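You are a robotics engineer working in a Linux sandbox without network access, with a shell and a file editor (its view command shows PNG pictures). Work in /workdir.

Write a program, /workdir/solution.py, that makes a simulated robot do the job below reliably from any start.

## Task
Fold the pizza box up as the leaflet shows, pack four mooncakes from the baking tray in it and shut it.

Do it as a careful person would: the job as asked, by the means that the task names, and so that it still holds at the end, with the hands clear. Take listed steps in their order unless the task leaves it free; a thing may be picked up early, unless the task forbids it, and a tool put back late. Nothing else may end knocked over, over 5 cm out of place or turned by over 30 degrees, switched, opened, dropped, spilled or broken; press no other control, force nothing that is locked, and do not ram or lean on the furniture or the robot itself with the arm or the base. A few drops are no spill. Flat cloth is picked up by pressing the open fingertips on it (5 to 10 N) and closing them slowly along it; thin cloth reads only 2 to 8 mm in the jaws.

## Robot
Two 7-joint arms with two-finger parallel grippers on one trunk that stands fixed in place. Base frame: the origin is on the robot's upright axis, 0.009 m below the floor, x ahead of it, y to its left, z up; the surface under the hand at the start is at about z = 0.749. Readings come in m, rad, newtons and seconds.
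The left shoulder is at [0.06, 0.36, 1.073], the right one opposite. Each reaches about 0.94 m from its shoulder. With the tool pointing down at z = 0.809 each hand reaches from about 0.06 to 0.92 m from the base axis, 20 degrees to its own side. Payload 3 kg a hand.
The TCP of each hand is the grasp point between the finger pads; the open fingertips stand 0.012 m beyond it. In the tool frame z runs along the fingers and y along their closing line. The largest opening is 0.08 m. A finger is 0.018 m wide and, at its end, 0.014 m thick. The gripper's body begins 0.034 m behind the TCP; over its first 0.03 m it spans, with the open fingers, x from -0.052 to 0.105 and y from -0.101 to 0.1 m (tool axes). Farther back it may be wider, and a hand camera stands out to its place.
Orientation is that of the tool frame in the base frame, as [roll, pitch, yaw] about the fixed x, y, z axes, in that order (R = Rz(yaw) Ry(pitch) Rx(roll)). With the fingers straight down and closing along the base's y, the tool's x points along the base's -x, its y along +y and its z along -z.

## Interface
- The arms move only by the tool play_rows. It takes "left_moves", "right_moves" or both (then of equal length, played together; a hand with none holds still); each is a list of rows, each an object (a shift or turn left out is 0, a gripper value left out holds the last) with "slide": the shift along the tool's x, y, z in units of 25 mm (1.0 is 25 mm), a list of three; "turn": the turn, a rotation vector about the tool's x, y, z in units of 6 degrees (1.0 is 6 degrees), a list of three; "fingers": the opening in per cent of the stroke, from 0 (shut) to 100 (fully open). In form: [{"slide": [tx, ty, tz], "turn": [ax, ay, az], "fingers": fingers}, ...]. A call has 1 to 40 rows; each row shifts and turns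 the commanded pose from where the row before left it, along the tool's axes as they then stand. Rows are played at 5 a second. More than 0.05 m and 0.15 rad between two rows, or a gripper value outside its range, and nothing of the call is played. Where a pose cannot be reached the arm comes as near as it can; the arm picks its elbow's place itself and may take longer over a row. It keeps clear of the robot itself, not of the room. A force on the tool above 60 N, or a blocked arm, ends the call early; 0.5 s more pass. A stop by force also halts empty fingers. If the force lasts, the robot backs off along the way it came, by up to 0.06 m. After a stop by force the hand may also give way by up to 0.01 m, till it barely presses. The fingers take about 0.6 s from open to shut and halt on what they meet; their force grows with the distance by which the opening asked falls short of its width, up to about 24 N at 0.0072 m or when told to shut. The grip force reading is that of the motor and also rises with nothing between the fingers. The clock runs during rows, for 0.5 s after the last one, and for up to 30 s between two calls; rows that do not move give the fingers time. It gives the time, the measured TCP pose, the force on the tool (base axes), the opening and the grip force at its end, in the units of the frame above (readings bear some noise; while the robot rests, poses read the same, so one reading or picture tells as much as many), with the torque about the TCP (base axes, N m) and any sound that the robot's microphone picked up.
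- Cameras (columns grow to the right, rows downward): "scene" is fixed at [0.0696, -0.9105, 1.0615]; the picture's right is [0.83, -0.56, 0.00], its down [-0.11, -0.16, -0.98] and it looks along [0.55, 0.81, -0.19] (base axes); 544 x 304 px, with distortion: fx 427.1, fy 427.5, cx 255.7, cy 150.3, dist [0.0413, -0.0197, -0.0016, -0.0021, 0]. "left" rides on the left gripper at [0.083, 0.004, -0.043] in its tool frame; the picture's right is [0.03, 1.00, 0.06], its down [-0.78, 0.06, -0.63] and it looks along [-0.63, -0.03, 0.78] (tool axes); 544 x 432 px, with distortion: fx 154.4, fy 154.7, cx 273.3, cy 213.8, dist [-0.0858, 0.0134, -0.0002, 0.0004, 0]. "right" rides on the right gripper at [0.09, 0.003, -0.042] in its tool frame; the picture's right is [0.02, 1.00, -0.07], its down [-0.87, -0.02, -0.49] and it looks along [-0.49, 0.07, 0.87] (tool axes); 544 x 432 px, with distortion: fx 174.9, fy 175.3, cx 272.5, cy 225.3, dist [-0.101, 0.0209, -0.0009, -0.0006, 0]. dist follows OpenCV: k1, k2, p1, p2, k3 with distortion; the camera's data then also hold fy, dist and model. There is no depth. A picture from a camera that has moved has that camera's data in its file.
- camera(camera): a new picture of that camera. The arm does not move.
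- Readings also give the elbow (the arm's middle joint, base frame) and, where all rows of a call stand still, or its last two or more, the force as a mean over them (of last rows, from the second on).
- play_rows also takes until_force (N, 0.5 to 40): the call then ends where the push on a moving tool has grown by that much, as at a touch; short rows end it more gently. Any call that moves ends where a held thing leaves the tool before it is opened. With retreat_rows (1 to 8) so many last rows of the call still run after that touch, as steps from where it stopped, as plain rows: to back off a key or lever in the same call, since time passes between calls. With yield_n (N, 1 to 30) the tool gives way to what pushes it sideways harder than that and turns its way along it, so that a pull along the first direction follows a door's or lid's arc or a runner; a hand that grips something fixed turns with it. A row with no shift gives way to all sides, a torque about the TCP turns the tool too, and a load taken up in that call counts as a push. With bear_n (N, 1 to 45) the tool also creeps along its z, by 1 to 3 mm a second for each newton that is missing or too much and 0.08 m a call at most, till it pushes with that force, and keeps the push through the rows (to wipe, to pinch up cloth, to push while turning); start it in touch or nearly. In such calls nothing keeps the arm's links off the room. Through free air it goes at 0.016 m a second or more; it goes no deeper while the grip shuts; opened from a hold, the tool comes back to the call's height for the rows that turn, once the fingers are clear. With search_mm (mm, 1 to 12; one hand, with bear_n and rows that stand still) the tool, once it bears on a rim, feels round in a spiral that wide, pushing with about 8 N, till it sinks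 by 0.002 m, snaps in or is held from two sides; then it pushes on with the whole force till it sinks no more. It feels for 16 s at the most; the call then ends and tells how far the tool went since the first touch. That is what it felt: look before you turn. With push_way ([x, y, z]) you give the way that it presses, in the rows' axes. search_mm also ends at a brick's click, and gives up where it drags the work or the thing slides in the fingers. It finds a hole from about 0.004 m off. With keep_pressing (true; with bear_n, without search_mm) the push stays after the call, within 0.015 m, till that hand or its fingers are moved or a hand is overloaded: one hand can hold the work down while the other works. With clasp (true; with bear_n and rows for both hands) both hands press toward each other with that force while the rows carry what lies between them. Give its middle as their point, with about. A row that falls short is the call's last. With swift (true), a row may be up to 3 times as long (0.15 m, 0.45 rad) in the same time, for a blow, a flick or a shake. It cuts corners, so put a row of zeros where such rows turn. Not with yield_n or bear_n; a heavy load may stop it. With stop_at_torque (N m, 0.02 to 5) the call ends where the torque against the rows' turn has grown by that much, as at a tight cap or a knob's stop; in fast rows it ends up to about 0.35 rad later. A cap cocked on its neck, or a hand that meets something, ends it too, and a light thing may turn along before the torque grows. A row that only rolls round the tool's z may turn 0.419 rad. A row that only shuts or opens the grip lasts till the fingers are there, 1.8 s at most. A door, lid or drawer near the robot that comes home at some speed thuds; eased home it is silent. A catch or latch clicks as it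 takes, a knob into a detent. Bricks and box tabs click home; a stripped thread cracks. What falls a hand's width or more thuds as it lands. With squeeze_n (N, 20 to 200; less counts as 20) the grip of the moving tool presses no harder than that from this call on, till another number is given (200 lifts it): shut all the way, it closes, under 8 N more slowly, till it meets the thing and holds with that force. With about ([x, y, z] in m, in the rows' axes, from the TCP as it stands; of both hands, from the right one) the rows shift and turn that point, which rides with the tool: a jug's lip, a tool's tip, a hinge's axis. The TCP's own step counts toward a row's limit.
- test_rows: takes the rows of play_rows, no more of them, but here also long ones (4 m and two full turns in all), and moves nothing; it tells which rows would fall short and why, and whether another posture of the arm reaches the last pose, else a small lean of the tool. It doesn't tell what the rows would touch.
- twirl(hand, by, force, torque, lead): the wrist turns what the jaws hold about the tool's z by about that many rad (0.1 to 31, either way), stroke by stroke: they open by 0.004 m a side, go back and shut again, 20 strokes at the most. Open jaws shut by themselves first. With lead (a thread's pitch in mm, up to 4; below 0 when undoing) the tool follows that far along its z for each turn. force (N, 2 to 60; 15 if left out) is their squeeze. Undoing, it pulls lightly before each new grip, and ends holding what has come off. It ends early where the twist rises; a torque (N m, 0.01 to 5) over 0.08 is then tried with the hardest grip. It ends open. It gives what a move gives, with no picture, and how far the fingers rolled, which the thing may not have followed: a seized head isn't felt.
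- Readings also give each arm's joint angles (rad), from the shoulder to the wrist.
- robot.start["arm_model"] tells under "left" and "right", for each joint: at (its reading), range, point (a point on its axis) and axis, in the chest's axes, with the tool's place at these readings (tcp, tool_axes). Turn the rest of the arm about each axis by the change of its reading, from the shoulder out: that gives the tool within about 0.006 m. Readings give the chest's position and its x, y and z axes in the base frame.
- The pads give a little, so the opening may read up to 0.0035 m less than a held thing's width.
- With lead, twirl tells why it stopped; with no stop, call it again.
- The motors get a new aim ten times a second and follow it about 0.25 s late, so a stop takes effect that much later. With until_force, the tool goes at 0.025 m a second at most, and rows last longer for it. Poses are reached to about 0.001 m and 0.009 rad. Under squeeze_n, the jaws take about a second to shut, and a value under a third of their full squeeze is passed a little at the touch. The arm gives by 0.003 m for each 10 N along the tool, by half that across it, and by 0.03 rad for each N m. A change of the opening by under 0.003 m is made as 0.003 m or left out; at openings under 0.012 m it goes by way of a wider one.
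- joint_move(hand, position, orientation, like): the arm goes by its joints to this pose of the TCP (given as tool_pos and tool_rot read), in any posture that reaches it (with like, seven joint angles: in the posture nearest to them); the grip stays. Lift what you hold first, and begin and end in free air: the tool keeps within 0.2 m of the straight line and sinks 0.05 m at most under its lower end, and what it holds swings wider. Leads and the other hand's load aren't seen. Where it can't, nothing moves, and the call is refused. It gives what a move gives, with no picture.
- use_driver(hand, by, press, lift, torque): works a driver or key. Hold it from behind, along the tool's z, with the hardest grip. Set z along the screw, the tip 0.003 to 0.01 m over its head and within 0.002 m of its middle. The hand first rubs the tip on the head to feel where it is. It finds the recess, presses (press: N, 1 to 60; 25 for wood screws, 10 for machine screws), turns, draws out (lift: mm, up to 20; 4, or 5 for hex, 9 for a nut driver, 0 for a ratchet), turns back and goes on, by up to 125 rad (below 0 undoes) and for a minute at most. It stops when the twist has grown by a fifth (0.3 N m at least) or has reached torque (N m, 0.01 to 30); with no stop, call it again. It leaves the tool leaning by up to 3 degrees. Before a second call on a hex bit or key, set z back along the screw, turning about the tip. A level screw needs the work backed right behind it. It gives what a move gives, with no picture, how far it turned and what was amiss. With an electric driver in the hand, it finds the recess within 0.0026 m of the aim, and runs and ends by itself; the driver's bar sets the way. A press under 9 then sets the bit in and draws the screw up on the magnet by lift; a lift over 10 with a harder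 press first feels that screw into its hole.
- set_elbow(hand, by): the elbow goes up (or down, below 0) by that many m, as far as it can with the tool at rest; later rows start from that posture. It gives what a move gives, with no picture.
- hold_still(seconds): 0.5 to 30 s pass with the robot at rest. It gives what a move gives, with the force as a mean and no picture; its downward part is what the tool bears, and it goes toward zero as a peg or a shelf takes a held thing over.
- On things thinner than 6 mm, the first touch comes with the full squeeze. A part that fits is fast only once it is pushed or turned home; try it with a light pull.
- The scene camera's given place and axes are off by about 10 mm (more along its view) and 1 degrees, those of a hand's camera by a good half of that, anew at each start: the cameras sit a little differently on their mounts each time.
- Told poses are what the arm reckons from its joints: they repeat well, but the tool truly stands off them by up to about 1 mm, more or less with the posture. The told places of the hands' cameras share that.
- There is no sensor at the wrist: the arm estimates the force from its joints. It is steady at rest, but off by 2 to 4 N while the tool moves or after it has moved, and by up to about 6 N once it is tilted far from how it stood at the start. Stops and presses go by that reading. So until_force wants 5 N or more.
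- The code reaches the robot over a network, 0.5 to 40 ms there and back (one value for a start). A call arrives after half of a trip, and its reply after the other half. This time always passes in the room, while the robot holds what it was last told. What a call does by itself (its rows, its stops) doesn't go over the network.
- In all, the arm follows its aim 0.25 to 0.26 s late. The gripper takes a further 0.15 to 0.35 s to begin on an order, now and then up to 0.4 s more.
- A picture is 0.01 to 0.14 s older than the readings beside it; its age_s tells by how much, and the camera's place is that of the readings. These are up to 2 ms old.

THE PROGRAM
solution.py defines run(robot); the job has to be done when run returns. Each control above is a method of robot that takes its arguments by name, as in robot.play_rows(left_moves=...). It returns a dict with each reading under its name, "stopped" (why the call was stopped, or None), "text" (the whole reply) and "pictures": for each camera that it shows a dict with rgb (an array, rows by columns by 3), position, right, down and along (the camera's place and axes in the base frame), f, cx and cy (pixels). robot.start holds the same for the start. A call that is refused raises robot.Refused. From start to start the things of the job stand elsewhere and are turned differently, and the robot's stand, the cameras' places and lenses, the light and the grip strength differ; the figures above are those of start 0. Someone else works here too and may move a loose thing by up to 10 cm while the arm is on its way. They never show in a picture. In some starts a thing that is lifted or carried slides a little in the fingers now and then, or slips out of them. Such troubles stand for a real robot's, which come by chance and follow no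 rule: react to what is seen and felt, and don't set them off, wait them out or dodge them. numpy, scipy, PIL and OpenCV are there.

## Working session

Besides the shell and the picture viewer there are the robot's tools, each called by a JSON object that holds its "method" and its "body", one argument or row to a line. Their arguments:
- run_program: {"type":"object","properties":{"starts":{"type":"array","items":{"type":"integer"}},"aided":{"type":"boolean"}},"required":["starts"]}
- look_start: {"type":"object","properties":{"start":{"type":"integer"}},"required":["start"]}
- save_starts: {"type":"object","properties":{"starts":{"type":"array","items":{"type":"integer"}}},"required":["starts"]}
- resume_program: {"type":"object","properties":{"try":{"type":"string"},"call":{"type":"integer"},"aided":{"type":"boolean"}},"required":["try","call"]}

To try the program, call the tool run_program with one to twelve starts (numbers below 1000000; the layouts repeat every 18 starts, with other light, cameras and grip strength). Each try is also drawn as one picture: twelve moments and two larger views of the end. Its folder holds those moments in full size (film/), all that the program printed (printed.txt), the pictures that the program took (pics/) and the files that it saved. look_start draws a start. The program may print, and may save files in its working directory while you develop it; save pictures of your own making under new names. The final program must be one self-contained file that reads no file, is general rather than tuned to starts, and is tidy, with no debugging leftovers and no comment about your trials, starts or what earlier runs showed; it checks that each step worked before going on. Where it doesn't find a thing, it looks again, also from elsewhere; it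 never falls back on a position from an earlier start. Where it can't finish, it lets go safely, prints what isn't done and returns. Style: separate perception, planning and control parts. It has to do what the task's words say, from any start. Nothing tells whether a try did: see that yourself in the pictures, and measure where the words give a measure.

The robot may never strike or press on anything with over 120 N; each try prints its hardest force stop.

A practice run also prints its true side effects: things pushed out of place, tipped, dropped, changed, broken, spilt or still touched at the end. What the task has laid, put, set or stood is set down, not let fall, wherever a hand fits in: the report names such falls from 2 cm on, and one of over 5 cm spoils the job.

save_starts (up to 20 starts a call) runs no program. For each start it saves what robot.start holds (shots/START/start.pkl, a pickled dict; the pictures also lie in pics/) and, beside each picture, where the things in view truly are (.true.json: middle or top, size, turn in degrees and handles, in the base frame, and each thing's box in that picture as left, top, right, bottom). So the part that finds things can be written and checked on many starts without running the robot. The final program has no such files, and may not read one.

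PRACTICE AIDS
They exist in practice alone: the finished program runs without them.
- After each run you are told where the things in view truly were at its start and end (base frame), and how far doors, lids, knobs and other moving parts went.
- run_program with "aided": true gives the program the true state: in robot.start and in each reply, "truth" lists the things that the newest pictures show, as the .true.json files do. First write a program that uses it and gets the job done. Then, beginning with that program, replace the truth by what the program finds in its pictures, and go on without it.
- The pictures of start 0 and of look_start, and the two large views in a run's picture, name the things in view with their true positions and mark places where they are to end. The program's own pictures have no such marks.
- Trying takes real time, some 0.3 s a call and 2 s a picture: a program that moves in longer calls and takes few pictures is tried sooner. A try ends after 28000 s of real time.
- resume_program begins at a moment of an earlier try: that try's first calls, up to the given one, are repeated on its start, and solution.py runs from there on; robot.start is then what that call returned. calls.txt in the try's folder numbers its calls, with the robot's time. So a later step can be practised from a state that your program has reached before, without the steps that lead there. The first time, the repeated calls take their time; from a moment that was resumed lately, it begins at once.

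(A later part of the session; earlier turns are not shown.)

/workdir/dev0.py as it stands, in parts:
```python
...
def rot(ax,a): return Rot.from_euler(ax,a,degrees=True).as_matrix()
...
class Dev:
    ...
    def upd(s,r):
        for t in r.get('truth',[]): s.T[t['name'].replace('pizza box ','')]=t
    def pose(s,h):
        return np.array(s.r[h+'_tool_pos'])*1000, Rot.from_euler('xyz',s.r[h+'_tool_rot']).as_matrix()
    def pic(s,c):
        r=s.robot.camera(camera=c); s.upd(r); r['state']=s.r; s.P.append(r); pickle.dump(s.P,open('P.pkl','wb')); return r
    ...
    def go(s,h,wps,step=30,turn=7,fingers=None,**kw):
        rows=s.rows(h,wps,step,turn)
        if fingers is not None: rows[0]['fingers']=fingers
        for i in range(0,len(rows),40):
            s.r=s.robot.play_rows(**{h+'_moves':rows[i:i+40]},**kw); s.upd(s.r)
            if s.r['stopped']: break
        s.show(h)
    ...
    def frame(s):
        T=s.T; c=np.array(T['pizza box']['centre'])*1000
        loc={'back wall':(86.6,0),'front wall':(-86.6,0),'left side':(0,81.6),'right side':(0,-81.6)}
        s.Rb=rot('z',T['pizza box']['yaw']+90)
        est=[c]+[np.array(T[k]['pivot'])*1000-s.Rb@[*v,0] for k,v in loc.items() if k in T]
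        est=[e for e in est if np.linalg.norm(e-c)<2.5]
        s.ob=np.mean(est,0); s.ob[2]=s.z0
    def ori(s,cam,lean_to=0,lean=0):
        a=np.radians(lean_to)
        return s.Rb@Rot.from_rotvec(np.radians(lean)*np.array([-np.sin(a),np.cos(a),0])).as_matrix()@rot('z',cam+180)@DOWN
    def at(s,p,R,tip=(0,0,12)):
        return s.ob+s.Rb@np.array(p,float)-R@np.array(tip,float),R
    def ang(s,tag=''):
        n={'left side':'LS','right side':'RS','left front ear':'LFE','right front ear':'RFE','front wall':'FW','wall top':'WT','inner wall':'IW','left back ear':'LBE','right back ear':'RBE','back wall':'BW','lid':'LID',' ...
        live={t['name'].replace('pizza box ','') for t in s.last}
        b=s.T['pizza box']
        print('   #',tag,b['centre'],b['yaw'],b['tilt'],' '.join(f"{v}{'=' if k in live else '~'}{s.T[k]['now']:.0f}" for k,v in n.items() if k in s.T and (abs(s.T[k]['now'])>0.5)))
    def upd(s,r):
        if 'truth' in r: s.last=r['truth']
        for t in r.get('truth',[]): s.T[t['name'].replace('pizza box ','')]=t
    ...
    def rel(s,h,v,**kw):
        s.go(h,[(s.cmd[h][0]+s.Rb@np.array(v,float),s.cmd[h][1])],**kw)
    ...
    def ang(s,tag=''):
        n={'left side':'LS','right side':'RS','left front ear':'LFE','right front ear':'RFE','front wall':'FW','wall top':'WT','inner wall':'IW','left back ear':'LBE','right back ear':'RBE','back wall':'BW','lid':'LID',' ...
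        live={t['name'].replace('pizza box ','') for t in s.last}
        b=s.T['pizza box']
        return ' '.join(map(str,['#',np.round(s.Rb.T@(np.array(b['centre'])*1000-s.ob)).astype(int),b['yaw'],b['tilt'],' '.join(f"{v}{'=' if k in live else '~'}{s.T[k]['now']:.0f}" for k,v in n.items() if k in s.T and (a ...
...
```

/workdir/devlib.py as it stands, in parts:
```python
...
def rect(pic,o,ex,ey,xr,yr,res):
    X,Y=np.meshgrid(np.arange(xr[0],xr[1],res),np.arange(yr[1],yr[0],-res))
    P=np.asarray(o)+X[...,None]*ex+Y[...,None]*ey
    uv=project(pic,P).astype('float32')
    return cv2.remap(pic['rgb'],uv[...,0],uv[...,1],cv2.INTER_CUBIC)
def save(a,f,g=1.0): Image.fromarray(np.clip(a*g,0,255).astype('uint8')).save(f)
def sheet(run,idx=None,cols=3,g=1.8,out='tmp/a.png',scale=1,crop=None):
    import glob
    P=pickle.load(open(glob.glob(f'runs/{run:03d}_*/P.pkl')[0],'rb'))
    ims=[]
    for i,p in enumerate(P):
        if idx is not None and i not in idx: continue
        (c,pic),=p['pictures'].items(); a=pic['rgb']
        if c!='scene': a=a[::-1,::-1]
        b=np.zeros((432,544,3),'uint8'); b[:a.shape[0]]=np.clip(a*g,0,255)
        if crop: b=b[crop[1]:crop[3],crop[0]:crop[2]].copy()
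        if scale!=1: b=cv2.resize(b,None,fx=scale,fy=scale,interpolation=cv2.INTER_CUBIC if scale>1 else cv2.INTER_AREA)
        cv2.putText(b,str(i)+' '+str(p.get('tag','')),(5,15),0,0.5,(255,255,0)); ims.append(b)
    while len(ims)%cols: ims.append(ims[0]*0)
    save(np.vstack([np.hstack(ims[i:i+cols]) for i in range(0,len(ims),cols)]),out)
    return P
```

{"method": "resume_program", "body": {
  "try": "009_start0",
  "call": 4,
  "aided": true
}}

```text
start 0: the program ran to its end; ended at 19 s after 8 calls; force stops 0; side effects: cake box is still touched; picture: runs/010_start0/film.png
truly, at the start (base frame, m): pizza box middle [0.562, -0.139, 0.75], turned -159.0 degrees; mooncake middle [0.57, 0.201, 0.764], turned 138.0 degrees; pizza box inside top [0.562, -0.141, 0.752], turned -159.0 degrees; mooncake middle [0.432, 0.214, 0.764], turned 69.0 degrees; mooncake middle [0.504, 0.127, 0.764], turned -104.0 degrees; mooncake middle [0.471, 0.26, 0.764], turned -56.0 degrees; pizza box left back ear middle [0.699, -0.205, 0.75], turned to 0.0 degrees (shut 90.0, open 0.0); pizza box back wall middle [0.601, -0.243, 0.75], turned to -0.0 degrees (shut 90.0, open 0.0); pizza box left side middle [0.661, -0.102, 0.75], turned to 0.0 degrees (shut 90.0, open 0.0); box leaflet middle [0.809, -0.042, 0.882], turned -80.0 degrees; pizza box left lid wing middle [0.729, -0.311, 0.75], turned to 0.0 degrees (shut 90.0, open 0.0); pizza box lid middle [0.638, -0.342, 0.75], turned to 0.0 degrees (shut 90.0, open 0.0); pizza box right back ear middle [0.502, -0.279, 0.75], turned to 0.0 degrees (shut 90.0, open 0.0); pizza box right side middle [0.463, -0.176, 0.75], turned to 0.0 degrees (shut 90.0, open 0.0); pizza box left front ear middle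 [0.621, 0.003, 0.75], turned to -0.0 degrees (shut 90.0, open 0.0); pizza box front wall middle [0.523, -0.035, 0.75], turned to -0.0 degrees (shut 90.0, open 0.0)
truly, at the end (base frame, m): pizza box middle [0.563, -0.139, 0.75], turned -160.0 degrees; mooncake middle [0.57, 0.201, 0.764], turned 138.0 degrees; pizza box inside top [0.564, -0.14, 0.752], turned -160.0 degrees; mooncake middle [0.432, 0.214, 0.764], turned 69.0 degrees; mooncake middle [0.504, 0.127, 0.764], turned -104.0 degrees; mooncake middle [0.471, 0.26, 0.764], turned -56.0 degrees; pizza box back wall middle [0.602, -0.243, 0.75], turned to 0.0 degrees (shut 90.0, open 0.0); pizza box right side middle [0.464, -0.176, 0.75], turned to 0.0 degrees (shut 90.0, open 0.0); pizza box right front ear middle [0.425, -0.07, 0.75], turned to -0.0 degrees (shut 90.0, open 0.0); pizza box front wall middle [0.525, -0.035, 0.75], turned to 0.0 degrees (shut 90.0, open 0.0); pizza box left back ear middle [0.701, -0.205, 0.75], turned to 0.0 degrees (shut 90.0, open 0.0); pizza box right back ear middle [0.503, -0.279, 0.75], turned to 0.0 degrees (shut 90.0, open 0.0); pizza box left side middle [0.662, -0.102, 0.75], turned to 0.0 degrees (shut 90.0, open 0.0); pizza box wall top middle [0.515, -0.009, 0.75], turned to -0.0 degrees (shut 90.0, open 0.0); pizza box lid middle [0.639, -0.341, 0.75], turned to -0.0 degrees (shut 90.0, open 0.0); pizza box inner wall middle [0.506, 0.016, 0.75], turned to -0.0 degrees (shut 90.0, open 0.0)
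truly, parts that move: pizza box left back ear turns from 90 (shut) to 0 (open) degrees: 0 at the start, 0 to 0 on the way, 0 at the end; pizza box back wall turns from 90 (shut) to 0 (open) degrees: -0 at the start, -0 to -0 on the way, 0 at the end; pizza box left side turns from 90 (shut) to 0 (open) degrees: 0 at the start, 0 to 0 on the way, 0 at the end; pizza box left lid wing turns from 90 (shut) to 0 (open) degrees: 0 at the start, 0 to 0 on the way, 0 at the end; pizza box lid turns from 90 (shut) to 0 (open) degrees: 0 at the start, 0 to 0 on the way, -0 at the end; pizza box right back ear turns from 90 (shut) to 0 (open) degrees: 0 at the start, 0 to 0 on the way, 0 at the end; pizza box right side turns from 90 (shut) to 0 (open) degrees: 0 at the start, 0 to 0 on the way, 0 at the end; pizza box left front ear turns from 90 (shut) to 0 (open) degrees: -0 at the start, -0 to -0 on the way, -0 at the end
13.5 l -44.7,-98.6,19.9 e 0.3,-1.1,0.2 F -0.8,-1.5,1.3 # [0 0 1] -159.0 0 
14.8 l -44.6,-95.9,14.4 e 0.4,-0.3,0.7 F -1.1,-1.6,3.4 # [0 0 1] -159.0 0 
16.4 l -45.0,-88.7,14.1 e 0.0,-3.1,0.4 F -2.9,-6.7,3.7 # [0 1 1] -159.0 0 
17.7 l -44.9,-81.7,39.8 e 0.1,-0.2,-0.5 F 0.2,-1.1,-0.3 # [0 1 1] -160.0 0 
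18.8 l -45.0,-69.3,60.9 e -0.0,-0.7,0.2 F 1.7,-1.3,-0.5 # [0 1 1] -160.0 0
```

```bash
cd /workdir; python3 - <<'EOF'
from devlib import *
import json
ims=[]
for s in range(18):
    d=pickle.load(open(f'shots/{s}/start.pkl','rb'))
    T={t['name']:t for c in ('scene','left','right') for t in json.load(open(f'shots/{s}/pics/000_{c}.true.json'))['things']}
    z=T['pizza box']['foot_top_z'][0]
    im=rect(d['pictures']['scene'],[0,0,z],np.array([0,-1,0]),np.array([1,0,0]),(-0.6,0.9),(0.2,1.15),1/270)
    im=np.clip(im*(130/np.median(im[im>0])),0,255).astype('uint8')
    for x in np.arange(0.3,1.1,0.1):
        for y in np.arange(-0.8,0.6,0.2): cv2.circle(im,(int((0.6-y)*270),int((1.15-x)*270)),2 if abs(y)<.01 and abs(x-.5)<.01 else 1,(255,0,0),-1)
    cv2.putText(im,str(s),(5,15),0,0.5,(255,255,0)); ims.append(im)
ims+= [ims[0]*0]*2
save(np.vstack([np.hstack(ims[i:i+4]) for i in range(0,20,4)]),'tmp/a.png')
EOF
```

```text
(no output)
```

View /workdir/tmp/a.png

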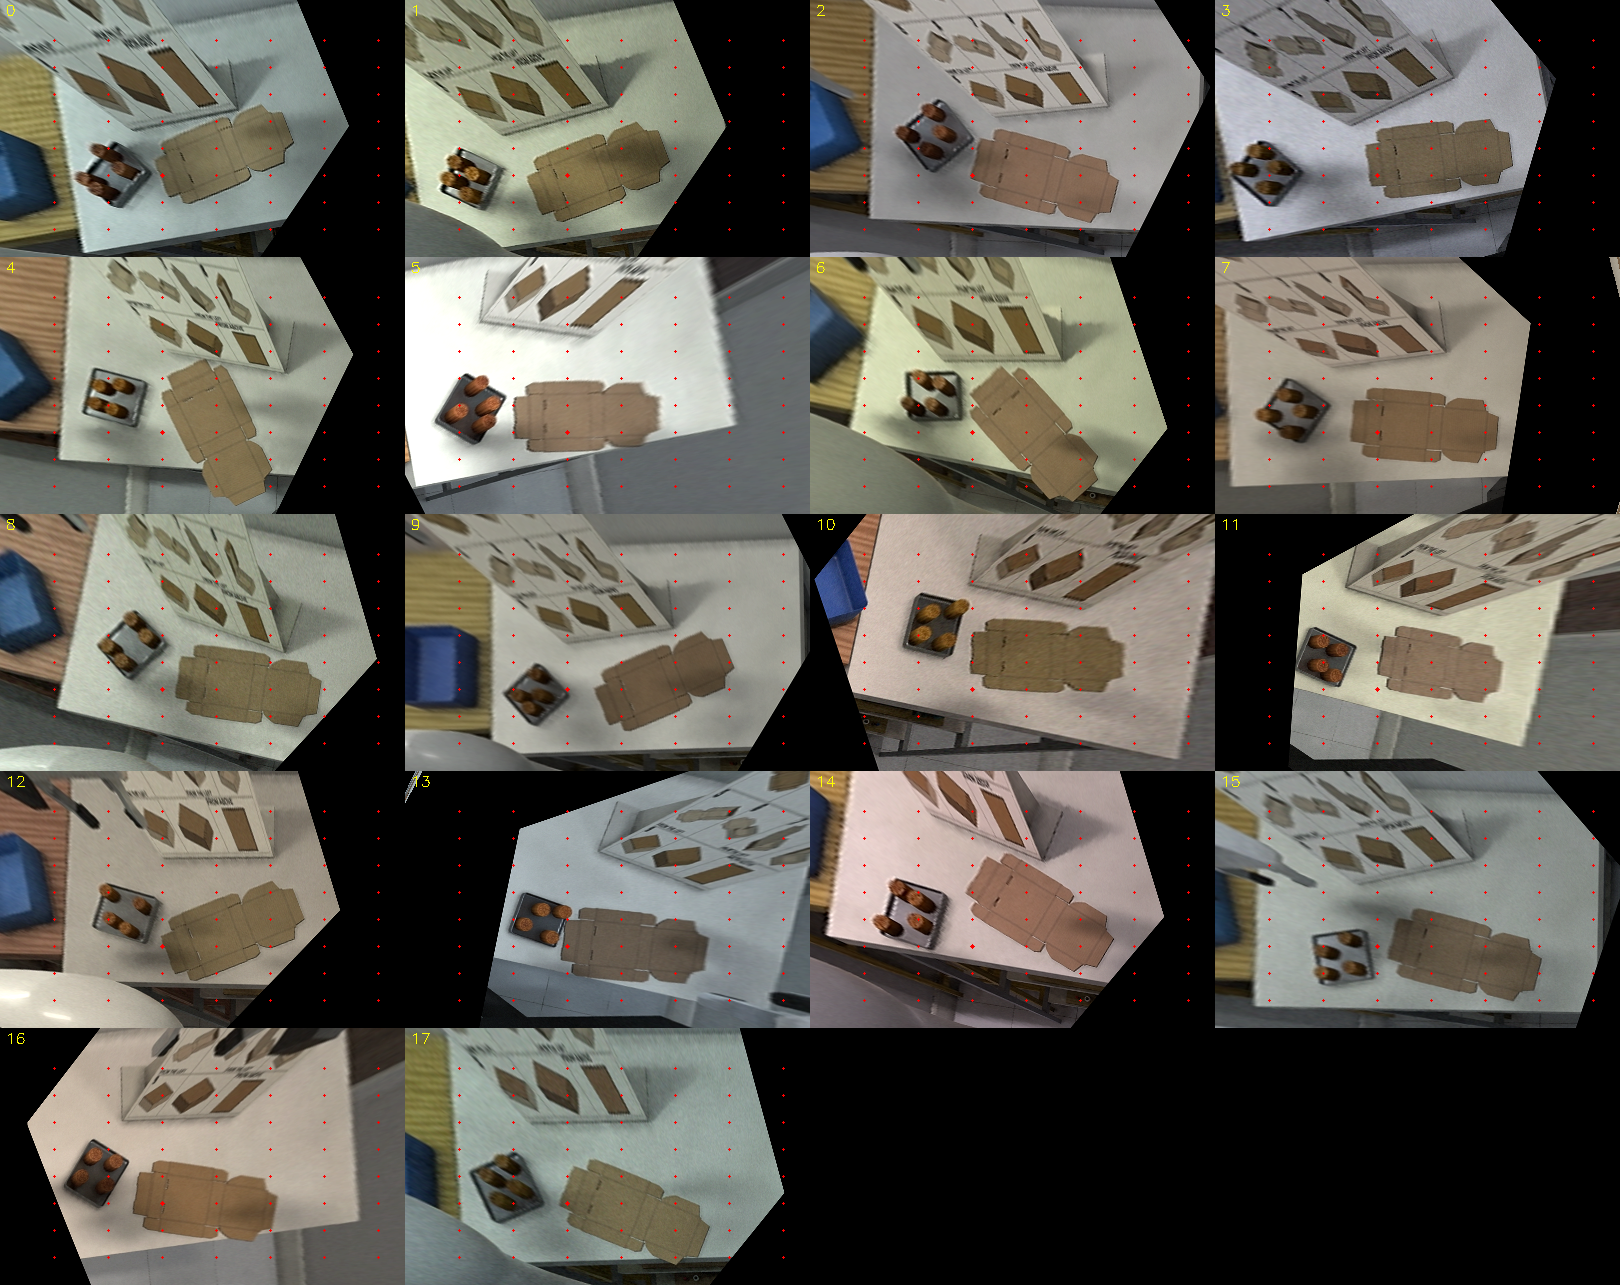

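```bash
cd /workdir; cat >> dev0.py <<'EOF'
    tips={'left':(0,0,12),'right':(0,0,12)}
    def show(s,h):
        p,R=s.pose(h); B=s.Rb.T; t=np.array(s.tips[h],float); pc,Rc=s.cmd[h]
        ex=[l[:130] for l in s.r['text'].split('\n') if not l.startswith(('time','left_','right_','chest','left joints','right joints'))]
        f=lambda v:','.join(f'{x:.1f}' for x in v)
        print(s.r['time'],h[0],f(B@(p+R@t-s.ob)),'e',f(B@(p+R@t-pc-Rc@t)),'r',f(B@np.degrees(Rot.from_matrix(R@Rc.T).as_rotvec())),'F',f(B@s.r[h+'_ft_force']),'w%.1f'%(1000*s.r[h+'_gripper_width']),s.ang(),*ex)
EOF
sed -i 's/{s.T\[k\]\[.now.\]:.0f}/{s.T[k]["now"]:.1f}/' dev0.py
cat dev0.py > solution.py; cat >> solution.py <<'EOF'
def run(robot):
    d=Dev(robot); d.z0=749.1; d.frame()
    Rl=d.ori(180,-90,5); tip=(0,40,12); X=-45
    if (d.Rb.T@Rl@[0,1,0])[1]>0: tip=(0,-40,12)
    d.tips['left']=tip
    d.go('left',[d.at([X,-137,100],Rl,tip),d.at([X,-137,6],Rl,tip)])
    d.go('left',[d.at([X,-135,0.],Rl,tip)],step=2)
    d.pic('left')
    for y in (-128,-126,-124,-122): d.go('left',[d.at([X,y,-0.5],Rl,tip)],step=2)
    r=40.4
    for z in (1,2,3,4,5,6,8,10,12,15,20):
        d.go('left',[d.at([X,-81.6-np.sqrt(r*r-z*z),z],Rl,tip)],step=20)
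EOF
```

```text
(no output)
```

{"method": "resume_program", "body": {
  "try": "009_start0",
  "call": 4,
  "aided": true
}}

```text
start 0: the program ran to its end; ended at 26 s after 18 calls; force stops 0; side effects: cake box is still touched; picture: runs/011_start0/film.png
truly, at the start (base frame, m): pizza box middle [0.562, -0.139, 0.75], turned -159.0 degrees; mooncake middle [0.57, 0.201, 0.764], turned 138.0 degrees; pizza box inside top [0.562, -0.141, 0.752], turned -159.0 degrees; mooncake middle [0.432, 0.214, 0.764], turned 69.0 degrees; mooncake middle [0.504, 0.127, 0.764], turned -104.0 degrees; mooncake middle [0.471, 0.26, 0.764], turned -56.0 degrees; pizza box left back ear middle [0.699, -0.205, 0.75], turned to 0.0 degrees (shut 90.0, open 0.0); pizza box back wall middle [0.601, -0.243, 0.75], turned to -0.0 degrees (shut 90.0, open 0.0); pizza box left side middle [0.661, -0.102, 0.75], turned to 0.0 degrees (shut 90.0, open 0.0); box leaflet middle [0.809, -0.042, 0.882], turned -80.0 degrees; pizza box left lid wing middle [0.729, -0.311, 0.75], turned to 0.0 degrees (shut 90.0, open 0.0); pizza box lid middle [0.638, -0.342, 0.75], turned to 0.0 degrees (shut 90.0, open 0.0); pizza box right back ear middle [0.502, -0.279, 0.75], turned to 0.0 degrees (shut 90.0, open 0.0); pizza box right side middle [0.463, -0.176, 0.75], turned to 0.0 degrees (shut 90.0, open 0.0); pizza box left front ear middle [0.621, 0.003, 0.75], turned to -0.0 degrees (shut 90.0, open 0.0); pizza box front wall middle [0.523, -0.035, 0.75], turned to -0.0 degrees (shut 90.0, open 0.0)
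truly, at the end (base frame, m): pizza box middle [0.565, -0.138, 0.75], turned -160.0 degrees; mooncake middle [0.57, 0.201, 0.764], turned 138.0 degrees; pizza box inside top [0.566, -0.14, 0.752], turned -160.0 degrees; mooncake middle [0.432, 0.214, 0.764], turned 69.0 degrees; mooncake middle [0.504, 0.127, 0.764], turned -104.0 degrees; mooncake middle [0.471, 0.26, 0.764], turned -56.0 degrees; pizza box back wall middle [0.603, -0.242, 0.75], turned to 0.0 degrees (shut 90.0, open 0.0); pizza box right side middle [0.466, -0.175, 0.75], turned to 0.0 degrees (shut 90.0, open 0.0); pizza box right front ear middle [0.428, -0.069, 0.75], turned to 0.0 degrees (shut 90.0, open 0.0); pizza box front wall middle [0.527, -0.034, 0.75], turned to 0.0 degrees (shut 90.0, open 0.0); pizza box left back ear middle [0.702, -0.206, 0.75], turned to 0.0 degrees (shut 90.0, open 0.0); pizza box right back ear middle [0.504, -0.278, 0.75], turned to 0.0 degrees (shut 90.0, open 0.0); pizza box left side middle [0.664, -0.102, 0.75], turned to 0.0 degrees (shut 90.0, open 0.0); pizza box wall top middle [0.518, -0.009, 0.75], turned to -0.0 degrees (shut 90.0, open 0.0); pizza box inner wall middle [0.509, 0.017, 0.75], turned to -0.0 degrees (shut 90.0, open 0.0); pizza box lid middle [0.639, -0.342, 0.75], turned to -0.0 degrees (shut 90.0, open 0.0)
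truly, parts that move: pizza box left back ear turns from 90 (shut) to 0 (open) degrees: 0 at the start, 0 to 0 on the way, 0 at the end; pizza box back wall turns from 90 (shut) to 0 (open) degrees: -0 at the start, -0 to -0 on the way, 0 at the end; pizza box left side turns from 90 (shut) to 0 (open) degrees: 0 at the start, 0 to 0 on the way, 0 at the end; pizza box left lid wing turns from 90 (shut) to 0 (open) degrees: 0 at the start, 0 to 0 on the way, 0 at the end; pizza box lid turns from 90 (shut) to 0 (open) degrees: 0 at the start, 0 to 0 on the way, -0 at the end; pizza box right back ear turns from 90 (shut) to 0 (open) degrees: 0 at the start, 0 to 0 on the way, 0 at the end; pizza box right side turns from 90 (shut) to 0 (open) degrees: 0 at the start, 0 to 7.8 on the way, 0 at the end; pizza box left front ear turns from 90 (shut) to 0 (open) degrees: -0 at the start, -0 to -0 on the way, -0 at the end
13.5 l -45.4,-137.7,5.5 e -0.4,-0.7,-0.5 r 0.0,-0.0,-0.1 F -0.9,-1.8,1.3 w79.9 # [0 0 1] -159.0 0 
14.8 l -45.6,-135.4,1.4 e -0.6,-0.4,1.4 r -0.2,0.0,-0.2 F -1.8,-1.3,4.7 w79.9 # [0 0 1] -159.0 0 
16.2 l -45.4,-130.8,1.3 e -0.4,-2.8,1.8 r -0.6,0.0,-0.4 F -2.9,-6.2,5.3 w79.9 # [0 0 1] -159.0 0 
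17.1 l -45.4,-129.1,1.2 e -0.4,-3.1,1.7 r -0.6,0.0,-0.3 F -1.8,-6.9,4.8 w79.9 # [0 1 1] -159.0 0 
17.8 l -45.4,-128.3,1.4 e -0.4,-4.3,1.9 r -0.8,0.0,-0.6 F -3.8,-9.4,6.2 w79.9 # [0 1 1] -159.0 0 
18.5 l -45.4,-128.0,1.4 e -0.4,-6.0,1.9 r -0.9,0.1,-0.7 F -4.2,-12.9,6.6 w79.9 # [0 1 1] -159.0 0 
19.3 l -45.8,-127.1,1.3 e -0.8,-5.1,0.3 r -0.6,0.1,-0.4 F -1.6,-10.8,2.4 w79.9 # [0 1 1] -160.0 0 
20.0 l -45.9,-126.8,1.4 e -0.9,-4.9,-0.6 r -0.6,0.1,-0.4 F -1.9,-10.3,2.1 w79.9 # [1 2 1] -160.0 0 
20.7 l -46.1,-126.5,1.6 e -1.1,-4.6,-1.4 r -0.4,0.1,-0.4 F -2.5,-8.9,-0.1 w79.9 # [1 2 1] -160.0 0 
21.4 l -46.2,-125.8,2.5 e -1.2,-4.0,-1.5 r -0.3,0.1,-0.4 F -2.5,-8.8,-1.3 w79.9 # [1 2 1] -160.0 0 RS=1.6
22.1 l -46.7,-125.6,3.2 e -1.7,-3.9,-1.8 r -0.3,0.1,-0.4 F -2.6,-8.9,-1.9 w79.9 # [1 3 1] -160.0 0 RS=2.6
22.9 l -46.5,-125.2,4.1 e -1.5,-3.6,-1.9 r -0.3,0.2,-0.4 F -2.5,-8.8,-2.2 w79.9 # [0 3 1] -160.0 0 RS=3.6
23.6 l -46.4,-125.0,5.9 e -1.4,-3.8,-2.1 r -0.3,0.2,-0.4 F -3.0,-8.9,-2.4 w79.9 # [0 3 1] -160.0 0 RS=5.7
24.3 l -46.5,-124.6,7.9 e -1.5,-3.8,-2.1 r -0.2,0.2,-0.4 F -3.0,-8.4,-3.0 w79.9 # [0 3 1] -160.0 0 RS=7.8
25.0 l -45.9,-119.6,11.9 e -0.9,0.6,-0.1 r -0.1,0.0,-0.1 F -0.8,-0.2,0.0 w79.9 # [0 3 1] -160.0 0 
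25.8 l -45.5,-119.2,14.6 e -0.5,-0.1,-0.4 r -0.0,0.0,-0.1 F -0.3,-0.2,-0.7 w79.9 # [0 3 1] -160.0 0 
26.5 l -45.4,-117.4,19.6 e -0.4,-0.7,-0.4 r -0.0,0.0,-0.2 F -0.8,0.2,-1.1 w79.9 # [0 3 1] -160.0 0
```

```bash
cd /workdir; cat dev0.py > solution.py; cat >> solution.py <<'EOF'
def run(robot):
    d=Dev(robot); d.z0=749.1; d.frame()
    Rl=d.ori(180,-90,3); tip=(0,40,12); X=-45
    if (d.Rb.T@Rl@[0,1,0])[1]>0: tip=(0,-40,12)
    d.tips['left']=tip
    d.go('left',[d.at([X,-137,100],Rl,tip),d.at([X,-137,6],Rl,tip)])
    d.pic('left')
    for top in (6,12,30,60):
        d.go('left',[d.at([X,-134,0.],Rl,tip)],step=10)
        a0=d.T['right side']['now']
        r=44; dz=min(5,48*np.sin(np.radians(a0)))
        d.go('left',[d.at([X,-81.6-r*np.cos(np.radians(a)),max(0,r*np.sin(np.radians(a))-dz)],Rl,tip) for a in np.linspace(a0,top+2,5)],step=3)
        d.rel('left',[0,-134-(d.Rb.T@(d.cmd['left'][0]+Rl@tip-d.ob))[1],0],step=5)
    d.pic('left');d.pic('right')
    if d.T['right side']['now']<10: return
    d.rel('left',[0,-10,20],step=5)
    Rl=d.ori(-90); tip=(-9,0,12); X=-65;d.tips['left']=tip
    d.go('left',[d.at([X,-145,70],Rl,tip)],fingers=0)
    d.go('left',[d.at([X,-145,4],Rl,tip)])
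    d.go('left',[d.at([X,-116,6],Rl,tip),d.at([X,-96,25],Rl,tip)],step=5)
    d.rel('left',[0,-40,0],step=8)
    for y,z in ((-82,30),(-66,30),(-56,24),(-48,16)):
        d.go('left',[d.at([X,y,z],Rl,tip)],step=5)
        d.go('left',[d.at([X,-130,30],Rl,tip)],step=10)
    d.r=robot.hold_still(seconds=10);d.upd(d.r);d.show('left')
    d.pic('left');d.pic('right')
EOF
```

```text
(no output)
```

{"method": "resume_program", "body": {
  "try": "009_start0",
  "call": 4,
  "aided": true
}}

```text
start 0: the program ran to its end; ended at 34 s after 16 calls; force stops 0; side effects: cake box is still touched; picture: runs/012_start0/film.png
truly, at the start (base frame, m): pizza box middle [0.562, -0.139, 0.75], turned -159.0 degrees; mooncake middle [0.57, 0.201, 0.764], turned 138.0 degrees; pizza box inside top [0.562, -0.141, 0.752], turned -159.0 degrees; mooncake middle [0.432, 0.214, 0.764], turned 69.0 degrees; mooncake middle [0.504, 0.127, 0.764], turned -104.0 degrees; mooncake middle [0.471, 0.26, 0.764], turned -56.0 degrees; pizza box left back ear middle [0.699, -0.205, 0.75], turned to 0.0 degrees (shut 90.0, open 0.0); pizza box back wall middle [0.601, -0.243, 0.75], turned to -0.0 degrees (shut 90.0, open 0.0); pizza box left side middle [0.661, -0.102, 0.75], turned to 0.0 degrees (shut 90.0, open 0.0); box leaflet middle [0.809, -0.042, 0.882], turned -80.0 degrees; pizza box left lid wing middle [0.729, -0.311, 0.75], turned to 0.0 degrees (shut 90.0, open 0.0); pizza box lid middle [0.638, -0.342, 0.75], turned to 0.0 degrees (shut 90.0, open 0.0); pizza box right back ear middle [0.502, -0.279, 0.75], turned to 0.0 degrees (shut 90.0, open 0.0); pizza box right side middle [0.463, -0.176, 0.75], turned to 0.0 degrees (shut 90.0, open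 0.0); pizza box left front ear middle [0.621, 0.003, 0.75], turned to -0.0 degrees (shut 90.0, open 0.0); pizza box front wall middle [0.523, -0.035, 0.75], turned to -0.0 degrees (shut 90.0, open 0.0)
truly, at the end (base frame, m): pizza box middle [0.564, -0.138, 0.75], turned -160.0 degrees; mooncake middle [0.57, 0.201, 0.764], turned 138.0 degrees; pizza box inside top [0.565, -0.14, 0.752], turned -160.0 degrees; mooncake middle [0.432, 0.214, 0.764], turned 69.0 degrees; mooncake middle [0.504, 0.127, 0.764], turned -104.0 degrees; mooncake middle [0.471, 0.26, 0.764], turned -56.0 degrees; pizza box back wall middle [0.603, -0.242, 0.75], turned to 0.0 degrees (shut 90.0, open 0.0); pizza box right side middle [0.465, -0.175, 0.75], turned to 0.0 degrees (shut 90.0, open 0.0); pizza box right front ear middle [0.426, -0.07, 0.75], turned to 0.0 degrees (shut 90.0, open 0.0); pizza box left back ear middle [0.701, -0.205, 0.75], turned to 0.0 degrees (shut 90.0, open 0.0); pizza box right back ear middle [0.504, -0.279, 0.75], turned to 0.0 degrees (shut 90.0, open 0.0); pizza box left side middle [0.663, -0.102, 0.75], turned to 0.0 degrees (shut 90.0, open 0.0); pizza box front wall middle [0.525, -0.035, 0.75], turned to -0.0 degrees (shut 90.0, open 0.0); pizza box wall top middle [0.516, -0.009, 0.75], turned to -0.0 degrees (shut 90.0, open 0.0); pizza box lid middle [0.639, -0.341, 0.75], turned to -0.0 degrees (shut 90.0, open 0.0); pizza box inner wall middle [0.506, 0.016, 0.75], turned to -0.0 degrees (shut 90.0, open 0.0)
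truly, parts that move: pizza box left back ear turns from 90 (shut) to 0 (open) degrees: 0 at the start, 0 to 0 on the way, 0 at the end; pizza box back wall turns from 90 (shut) to 0 (open) degrees: -0 at the start, -0 to -0 on the way, 0 at the end; pizza box left side turns from 90 (shut) to 0 (open) degrees: 0 at the start, 0 to 0 on the way, 0 at the end; pizza box left lid wing turns from 90 (shut) to 0 (open) degrees: 0 at the start, 0 to 0 on the way, 0 at the end; pizza box lid turns from 90 (shut) to 0 (open) degrees: 0 at the start, 0 to 0 on the way, -0 at the end; pizza box right back ear turns from 90 (shut) to 0 (open) degrees: 0 at the start, 0 to 0 on the way, 0 at the end; pizza box right side turns from 90 (shut) to 0 (open) degrees: 0 at the start, 0 to 9.7 on the way, 0 at the end; pizza box left front ear turns from 90 (shut) to 0 (open) degrees: -0 at the start, -0 to -0 on the way, -0 at the end
13.5 l -45.1,-137.7,6.4 e -0.1,-0.7,0.4 r 0.0,0.1,-0.1 F -0.7,-1.5,1.2 w79.9 # [0 0 1] -159.0 0 
14.2 l -45.5,-133.7,0.9 e -0.5,0.3,0.9 r -0.3,0.1,-0.1 F -1.5,-2.3,4.1 w79.9 # [0 0 1] -159.0 0 
16.2 l -45.6,-127.6,4.7 e -0.6,-2.5,-1.5 r -0.2,0.2,-0.2 F -1.6,-6.6,-1.5 w79.9 # [0 1 1] -159.0 0 RS=4.5
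17.1 l -44.8,-133.7,6.5 e 0.2,0.3,0.4 r 0.0,0.1,-0.1 F -1.3,0.8,-0.7 w79.9 # [0 1 1] -159.0 0 RS=0.8
17.8 l -45.6,-134.2,1.0 e -0.6,-0.2,1.0 r -0.2,0.1,-0.1 F -1.2,0.1,2.7 w79.9 # [0 1 1] -159.0 0 RS=0.8
19.7 l -45.8,-126.8,8.5 e -0.8,-2.5,-1.5 r -0.1,0.2,-0.3 F -1.1,-4.1,-3.4 w79.9 # [0 1 1] -160.0 0 RS=9.7
20.7 l -45.4,-133.2,10.1 e -0.4,0.8,0.1 r 0.0,0.1,-0.1 F -0.3,1.0,-0.6 w79.9 # [0 1 1] -160.0 0 
21.4 l -45.7,-133.8,1.0 e -0.7,0.2,1.0 r -0.2,0.1,-0.2 F -2.7,-1.3,3.2 w79.9 # [0 1 1] -160.0 0 
24.9 l -45.3,-118.7,23.9 e -0.3,0.2,0.6 r -0.1,0.1,-0.1 F -0.3,-0.8,-0.5 w79.9 # [1 2 1] -160.0 0 
26.2 l -45.2,-133.7,23.6 e -0.2,0.3,0.3 r -0.1,0.1,-0.1 F -0.3,0.8,0.1 w79.9 # [1 2 1] -160.0 0 
27.4 l -45.3,-134.1,1.1 e -0.3,-0.1,1.1 r -0.2,0.1,-0.1 F -0.9,-0.5,-0.3 w79.9 # [1 2 1] -160.0 0 
31.7 l -44.7,-102.0,39.8 e 0.3,0.2,0.9 r -0.1,0.1,-0.1 F -0.8,-0.8,-0.7 w79.9 # [0 2 1] -160.0 0 
33.6 l -45.1,-133.4,38.9 e -0.1,0.6,0.1 r 0.0,0.1,-0.1 F 0.5,0.5,0.7 w79.9 # [0 2 1] -160.0 0
```

```bash
cd /workdir; python3 - <<'EOF'
from devlib import *
P=pickle.load(open('runs/002_start0/P.pkl','rb'))
im=rect(P[0]['pictures']['right'],[0,0,.749],np.array([0,-1,0]),np.array([1,0,0]),(-0.2,0.6),(0.1,0.5),1/1000)
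g=im.astype(float).mean(2)
for c in (200,300,400,500,600):
    col=g[:,c]; dd=col[2:]-col[:-2]; i=np.argmin(dd[130:])+131; print(0.2-c/1000,0.5-i/1000)
EOF
cat dev0.py > solution.py; cat >> solution.py <<'EOF'
def run(robot):
    d=Dev(robot); d.z0=749.1; d.frame()
    Rr=d.ori(0,0,18)
    d.go('right',[d.at([72,0,0],Rr,(9,0,12))],step=3)
    d.Rb=rot('z',-80.6); d.ob=np.array([297+97,-200+16,749.1]); Rr=d.ori(0,0,18)
    d.go('right',[d.at([72,0,0],Rr,(9,0,12))],step=10)
    d.go('right',[d.at([72,0,20],Rr,(9,0,12))],step=10)
    d.pic('scene'); d.frame();Rr=d.ori(0,0,18)
    d.go('right',[d.at([72,0,8],Rr,(9,0,12)),d.at([72,0,-3],Rr,(9,0,12))],step=5)
    Rl=d.ori(180); tip=(0,0,12); X=-50
    d.go('left',[d.at([X,-155,100],Rl,tip),d.at([X,-155,-5],Rl,tip)],fingers=0)
    d.pic('left');d.pic('scene');d.pic('right')
EOF
```

```text
0.0 0.22899999999999998
-0.09999999999999998 0.281
-0.2 0.22799999999999998
-0.3 0.22699999999999998
-0.39999999999999997 0.22699999999999998
```

{"method": "resume_program", "body": {
  "try": "009_start0",
  "call": 4,
  "aided": true
}}

```text
start 0: the program ran to its end; ended at 24 s after 9 calls; force stops 0; side effects: cake box is still touched; picture: runs/013_start0/film.png
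truly, at the start (base frame, m): pizza box middle [0.562, -0.139, 0.75], turned -159.0 degrees; mooncake middle [0.57, 0.201, 0.764], turned 138.0 degrees; pizza box inside top [0.562, -0.141, 0.752], turned -159.0 degrees; mooncake middle [0.432, 0.214, 0.764], turned 69.0 degrees; mooncake middle [0.504, 0.127, 0.764], turned -104.0 degrees; mooncake middle [0.471, 0.26, 0.764], turned -56.0 degrees; pizza box left back ear middle [0.699, -0.205, 0.75], turned to 0.0 degrees (shut 90.0, open 0.0); pizza box back wall middle [0.601, -0.243, 0.75], turned to -0.0 degrees (shut 90.0, open 0.0); pizza box left side middle [0.661, -0.102, 0.75], turned to 0.0 degrees (shut 90.0, open 0.0); box leaflet middle [0.809, -0.042, 0.882], turned -80.0 degrees; pizza box left lid wing middle [0.729, -0.311, 0.75], turned to 0.0 degrees (shut 90.0, open 0.0); pizza box lid middle [0.638, -0.342, 0.75], turned to 0.0 degrees (shut 90.0, open 0.0); pizza box right back ear middle [0.502, -0.279, 0.75], turned to 0.0 degrees (shut 90.0, open 0.0); pizza box right side middle [0.463, -0.176, 0.75], turned to 0.0 degrees (shut 90.0, open 0.0); pizza box left front ear middle [0.621, 0.003, 0.75], turned to -0.0 degrees (shut 90.0, open 0.0); pizza box front wall middle [0.523, -0.035, 0.75], turned to -0.0 degrees (shut 90.0, open 0.0)
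truly, at the end (base frame, m): pizza box middle [0.445, -0.172, 0.75], turned -169.0 degrees; mooncake middle [0.57, 0.201, 0.764], turned 138.0 degrees; pizza box inside top [0.446, -0.173, 0.752], turned -169.0 degrees; mooncake middle [0.432, 0.214, 0.764], turned 69.0 degrees; mooncake middle [0.504, 0.127, 0.764], turned -104.0 degrees; mooncake middle [0.471, 0.26, 0.764], turned -56.0 degrees; pizza box back wall middle [0.466, -0.281, 0.75], turned to 0.0 degrees (shut 90.0, open 0.0); pizza box right side middle [0.342, -0.192, 0.75], turned to 0.0 degrees (shut 90.0, open 0.0); pizza box right front ear middle [0.321, -0.081, 0.751], turned to 0.2 degrees (shut 90.0, open 0.0); pizza box right back ear middle [0.362, -0.3, 0.751], turned to 0.4 degrees (shut 90.0, open 0.0); pizza box left back ear middle [0.569, -0.26, 0.751], turned to 0.1 degrees (shut 90.0, open 0.0); pizza box left side middle [0.549, -0.152, 0.75], turned to 0.1 degrees (shut 90.0, open 0.0); pizza box lid middle [0.486, -0.384, 0.75], turned to -0.0 degrees (shut 90.0, open 0.0); pizza box right lid wing middle [0.392, -0.405, 0.75], turned to 0.0 degrees (shut 90.0, open 0.0); pizza box front wall middle [0.425, -0.063, 0.751], turned to 0.4 degrees (shut 90.0, open 0.0); pizza box left lid wing middle [0.58, -0.37, 0.75], turned to 0.0 degrees (shut 90.0, open 0.0)
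truly, parts that move: pizza box left back ear turns from 90 (shut) to 0 (open) degrees: 0 at the start, 0 to 0.1 on the way, 0.1 at the end; pizza box back wall turns from 90 (shut) to 0 (open) degrees: -0 at the start, -0 to 0.2 on the way, 0 at the end; pizza box left side turns from 90 (shut) to 0 (open) degrees: 0 at the start, 0 to 0.1 on the way, 0.1 at the end; pizza box left lid wing turns from 90 (shut) to 0 (open) degrees: 0 at the start, 0 to 0 on the way, 0 at the end; pizza box lid turns from 90 (shut) to 0 (open) degrees: 0 at the start, -0.2 to 0 on the way, -0 at the end; pizza box right back ear turns from 90 (shut) to 0 (open) degrees: 0 at the start, 0 to 0.4 on the way, 0.4 at the end; pizza box right side turns from 90 (shut) to 0 (open) degrees: 0 at the start, 0 to 0.1 on the way, 0 at the end; pizza box left front ear turns from 90 (shut) to 0 (open) degrees: -0 at the start, -0 to -0 on the way, -0 at the end
9.7 r 62.5,-0.3,5.2 e -1.0,-0.3,2.4 r -0.0,-0.0,0.1 F -2.1,-12.4,34.7 w79.9 # [0 0 1] -159.0 0 
14.0 r 62.6,8.2,5.0 e -0.9,8.2,2.2 r 0.2,0.2,0.2 F -1.4,20.0,41.3 w78.0 # [-2 47  1] -170.0 0 
15.1 r 62.6,-0.3,11.6 e -0.9,-0.3,-11.2 r -0.1,0.3,-0.1 F -0.1,-0.3,-1.6 w79.9 # [-2 42  1] -170.0 0 
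18.1 r 62.7,-2.7,5.2 e -0.8,-2.7,5.4 r -0.0,-0.2,-0.1 F 0.7,-18.2,53.4 w79.9 # [-2 10  1] -169.0 0 
24.0 l -50.1,-155.6,-5.1 e -0.1,-0.6,-0.1 r 0.2,-0.0,-0.0 F -0.7,0.6,0.2 w0.0 # [-1 11  1] -169.0 0
```

```bash
cd /workdir; python3 -c "
from devlib import *
P=sheet(13,[1,2,3]); print(P[-1]['state']['text'])
"
```

```text
time: 24.0
left_tool_pos: [0.2728, -0.1529, 0.756]
left_tool_rot: [3.138, 0.0, 1.745]
left_ft_force: [0.5, 0.8, 0.2]
left_ft_torque: [-0.14, 0.14, 0.03]
left_gripper_width: 0.0
left_finger_force: 18.7
left_joint angles: [0.813, 0.639, 0.319, 2.135, -0.468, 0.436, 0.106]
left_elbow: [0.2141, 0.1601, 1.28]
right_tool_pos: [0.4452, -0.2408, 0.7655]
right_tool_rot: [-3.142, 0.312, -1.394]
right_ft_force: [-13.1, -2.4, 52.2]
right_ft_torque: [-0.42, 0.07, -0.03]
right_gripper_width: 0.0799
right_finger_force: 0.1
right_joint angles: [-0.942, 0.707, 0.86, 2.59, -0.944, 0.278, -0.995]
right_elbow: [0.255, -0.522, 1.278]
left joints allow a turn about the tool's z of: [4.189, -2.967]
chest position: [-0.0009, 0.0004, 1.0729]
chest axes: [[1.0, 0.0, 0.001], [0.0, 1.0, -0.0004], [-0.001, 0.0004, 1.0]]
```

View /workdir/tmp/a.png

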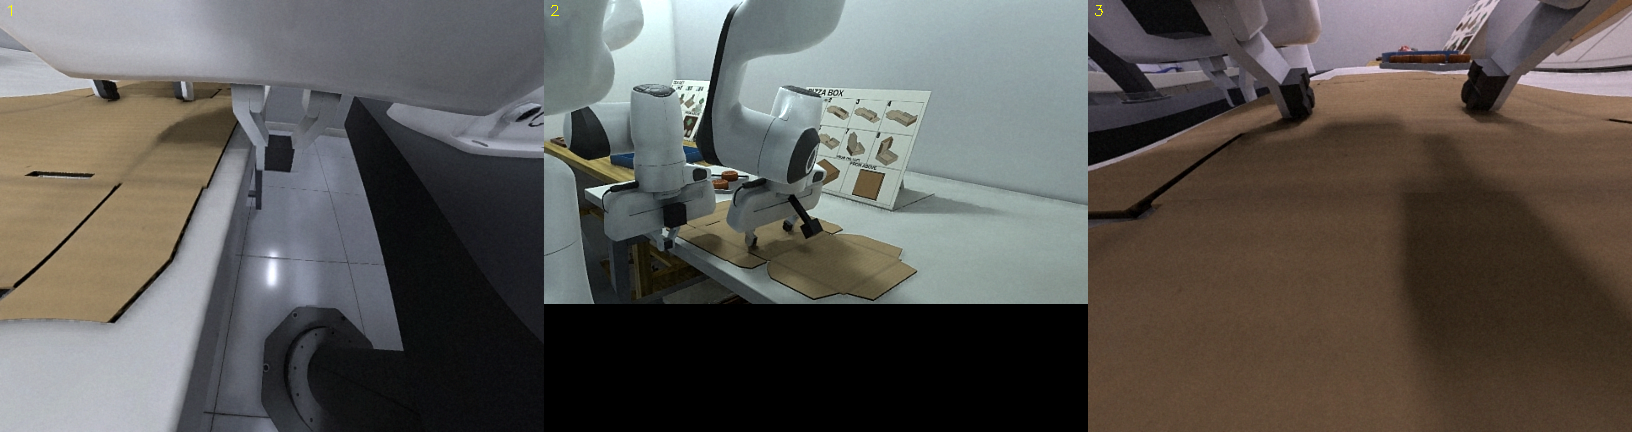

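```bash
cd /workdir; tail -3 runs/013*/calls.txt; cat dev0.py > solution.py; cat >> solution.py <<'EOF'
def run(robot):
    d=Dev(robot); d.z0=749.1; d.pic('scene'); d.frame()
    d.rel('left',[-50,0,90]); d.rel('right',[0,0,40]); d.cmd['right']=d.pose('right')
    Rr=d.ori(0)
    d.go('right',[d.at([72,0,10],Rr),d.at([72,0,0],Rr)],step=5)
    d.rel('right',[0,-45,0],step=4)
    d.rel('right',[0,0,20]); d.frame();Rr=d.ori(0,0,18)
    d.go('right',[d.at([72,0,8],Rr,(9,0,12)),d.at([72,0,-3],Rr,(9,0,12))],step=5)
    Rl=d.ori(180,-90,25); tip=(0,-40,12); X=-50
    if (d.Rb.T@Rl@tip)[1]>0: tip=(0,40,12)
    d.tips['left']=tip
    d.go('left',[d.at([X,-150,60],Rl,tip)],fingers=100)
    d.go('left',[d.at([X,-150,-12],Rl,tip),d.at([X,-121,-12,],Rl,tip)],step=8)
    d.pic('left')
    d.go('left',[d.at([X,-115,0],Rl,tip)],step=4)
    d.go('left',[d.at([X,-105,12],Rl,tip)],step=4)
    d.pic('left');d.pic('right')
    if d.T['right side']['now']<10: return
    d.rel('left',[0,-45,0],step=5)
    d.go('left',[d.at([X,-112,4],Rl,tip),d.at([X,-96,25],Rl,tip)],step=5)
    d.rel('left',[0,-45,0],step=8)
    Rl=d.ori(-90); tip=(-9,0,12); X=-65;d.tips['left']=tip
    d.go('left',[d.at([X,-145,70],Rl,tip)],fingers=0)
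    d.go('left',[d.at([X,-145,4],Rl,tip)])
    d.go('left',[d.at([X,-116,6],Rl,tip),d.at([X,-96,25],Rl,tip)],step=5)
    for y,z in ((-82,30),(-66,30),(-56,24),(-48,16)):
        d.go('left',[d.at([X,y,z],Rl,tip)],step=5)
        d.go('left',[d.at([X,-130,30],Rl,tip)],step=10)
    d.r=robot.hold_still(seconds=10);d.upd(d.r);d.show('left')
    d.pic('left');d.pic('right')
EOF
```

```text
11 24.0 s camera
12 24.0 s camera
13 24.0 s camera
```

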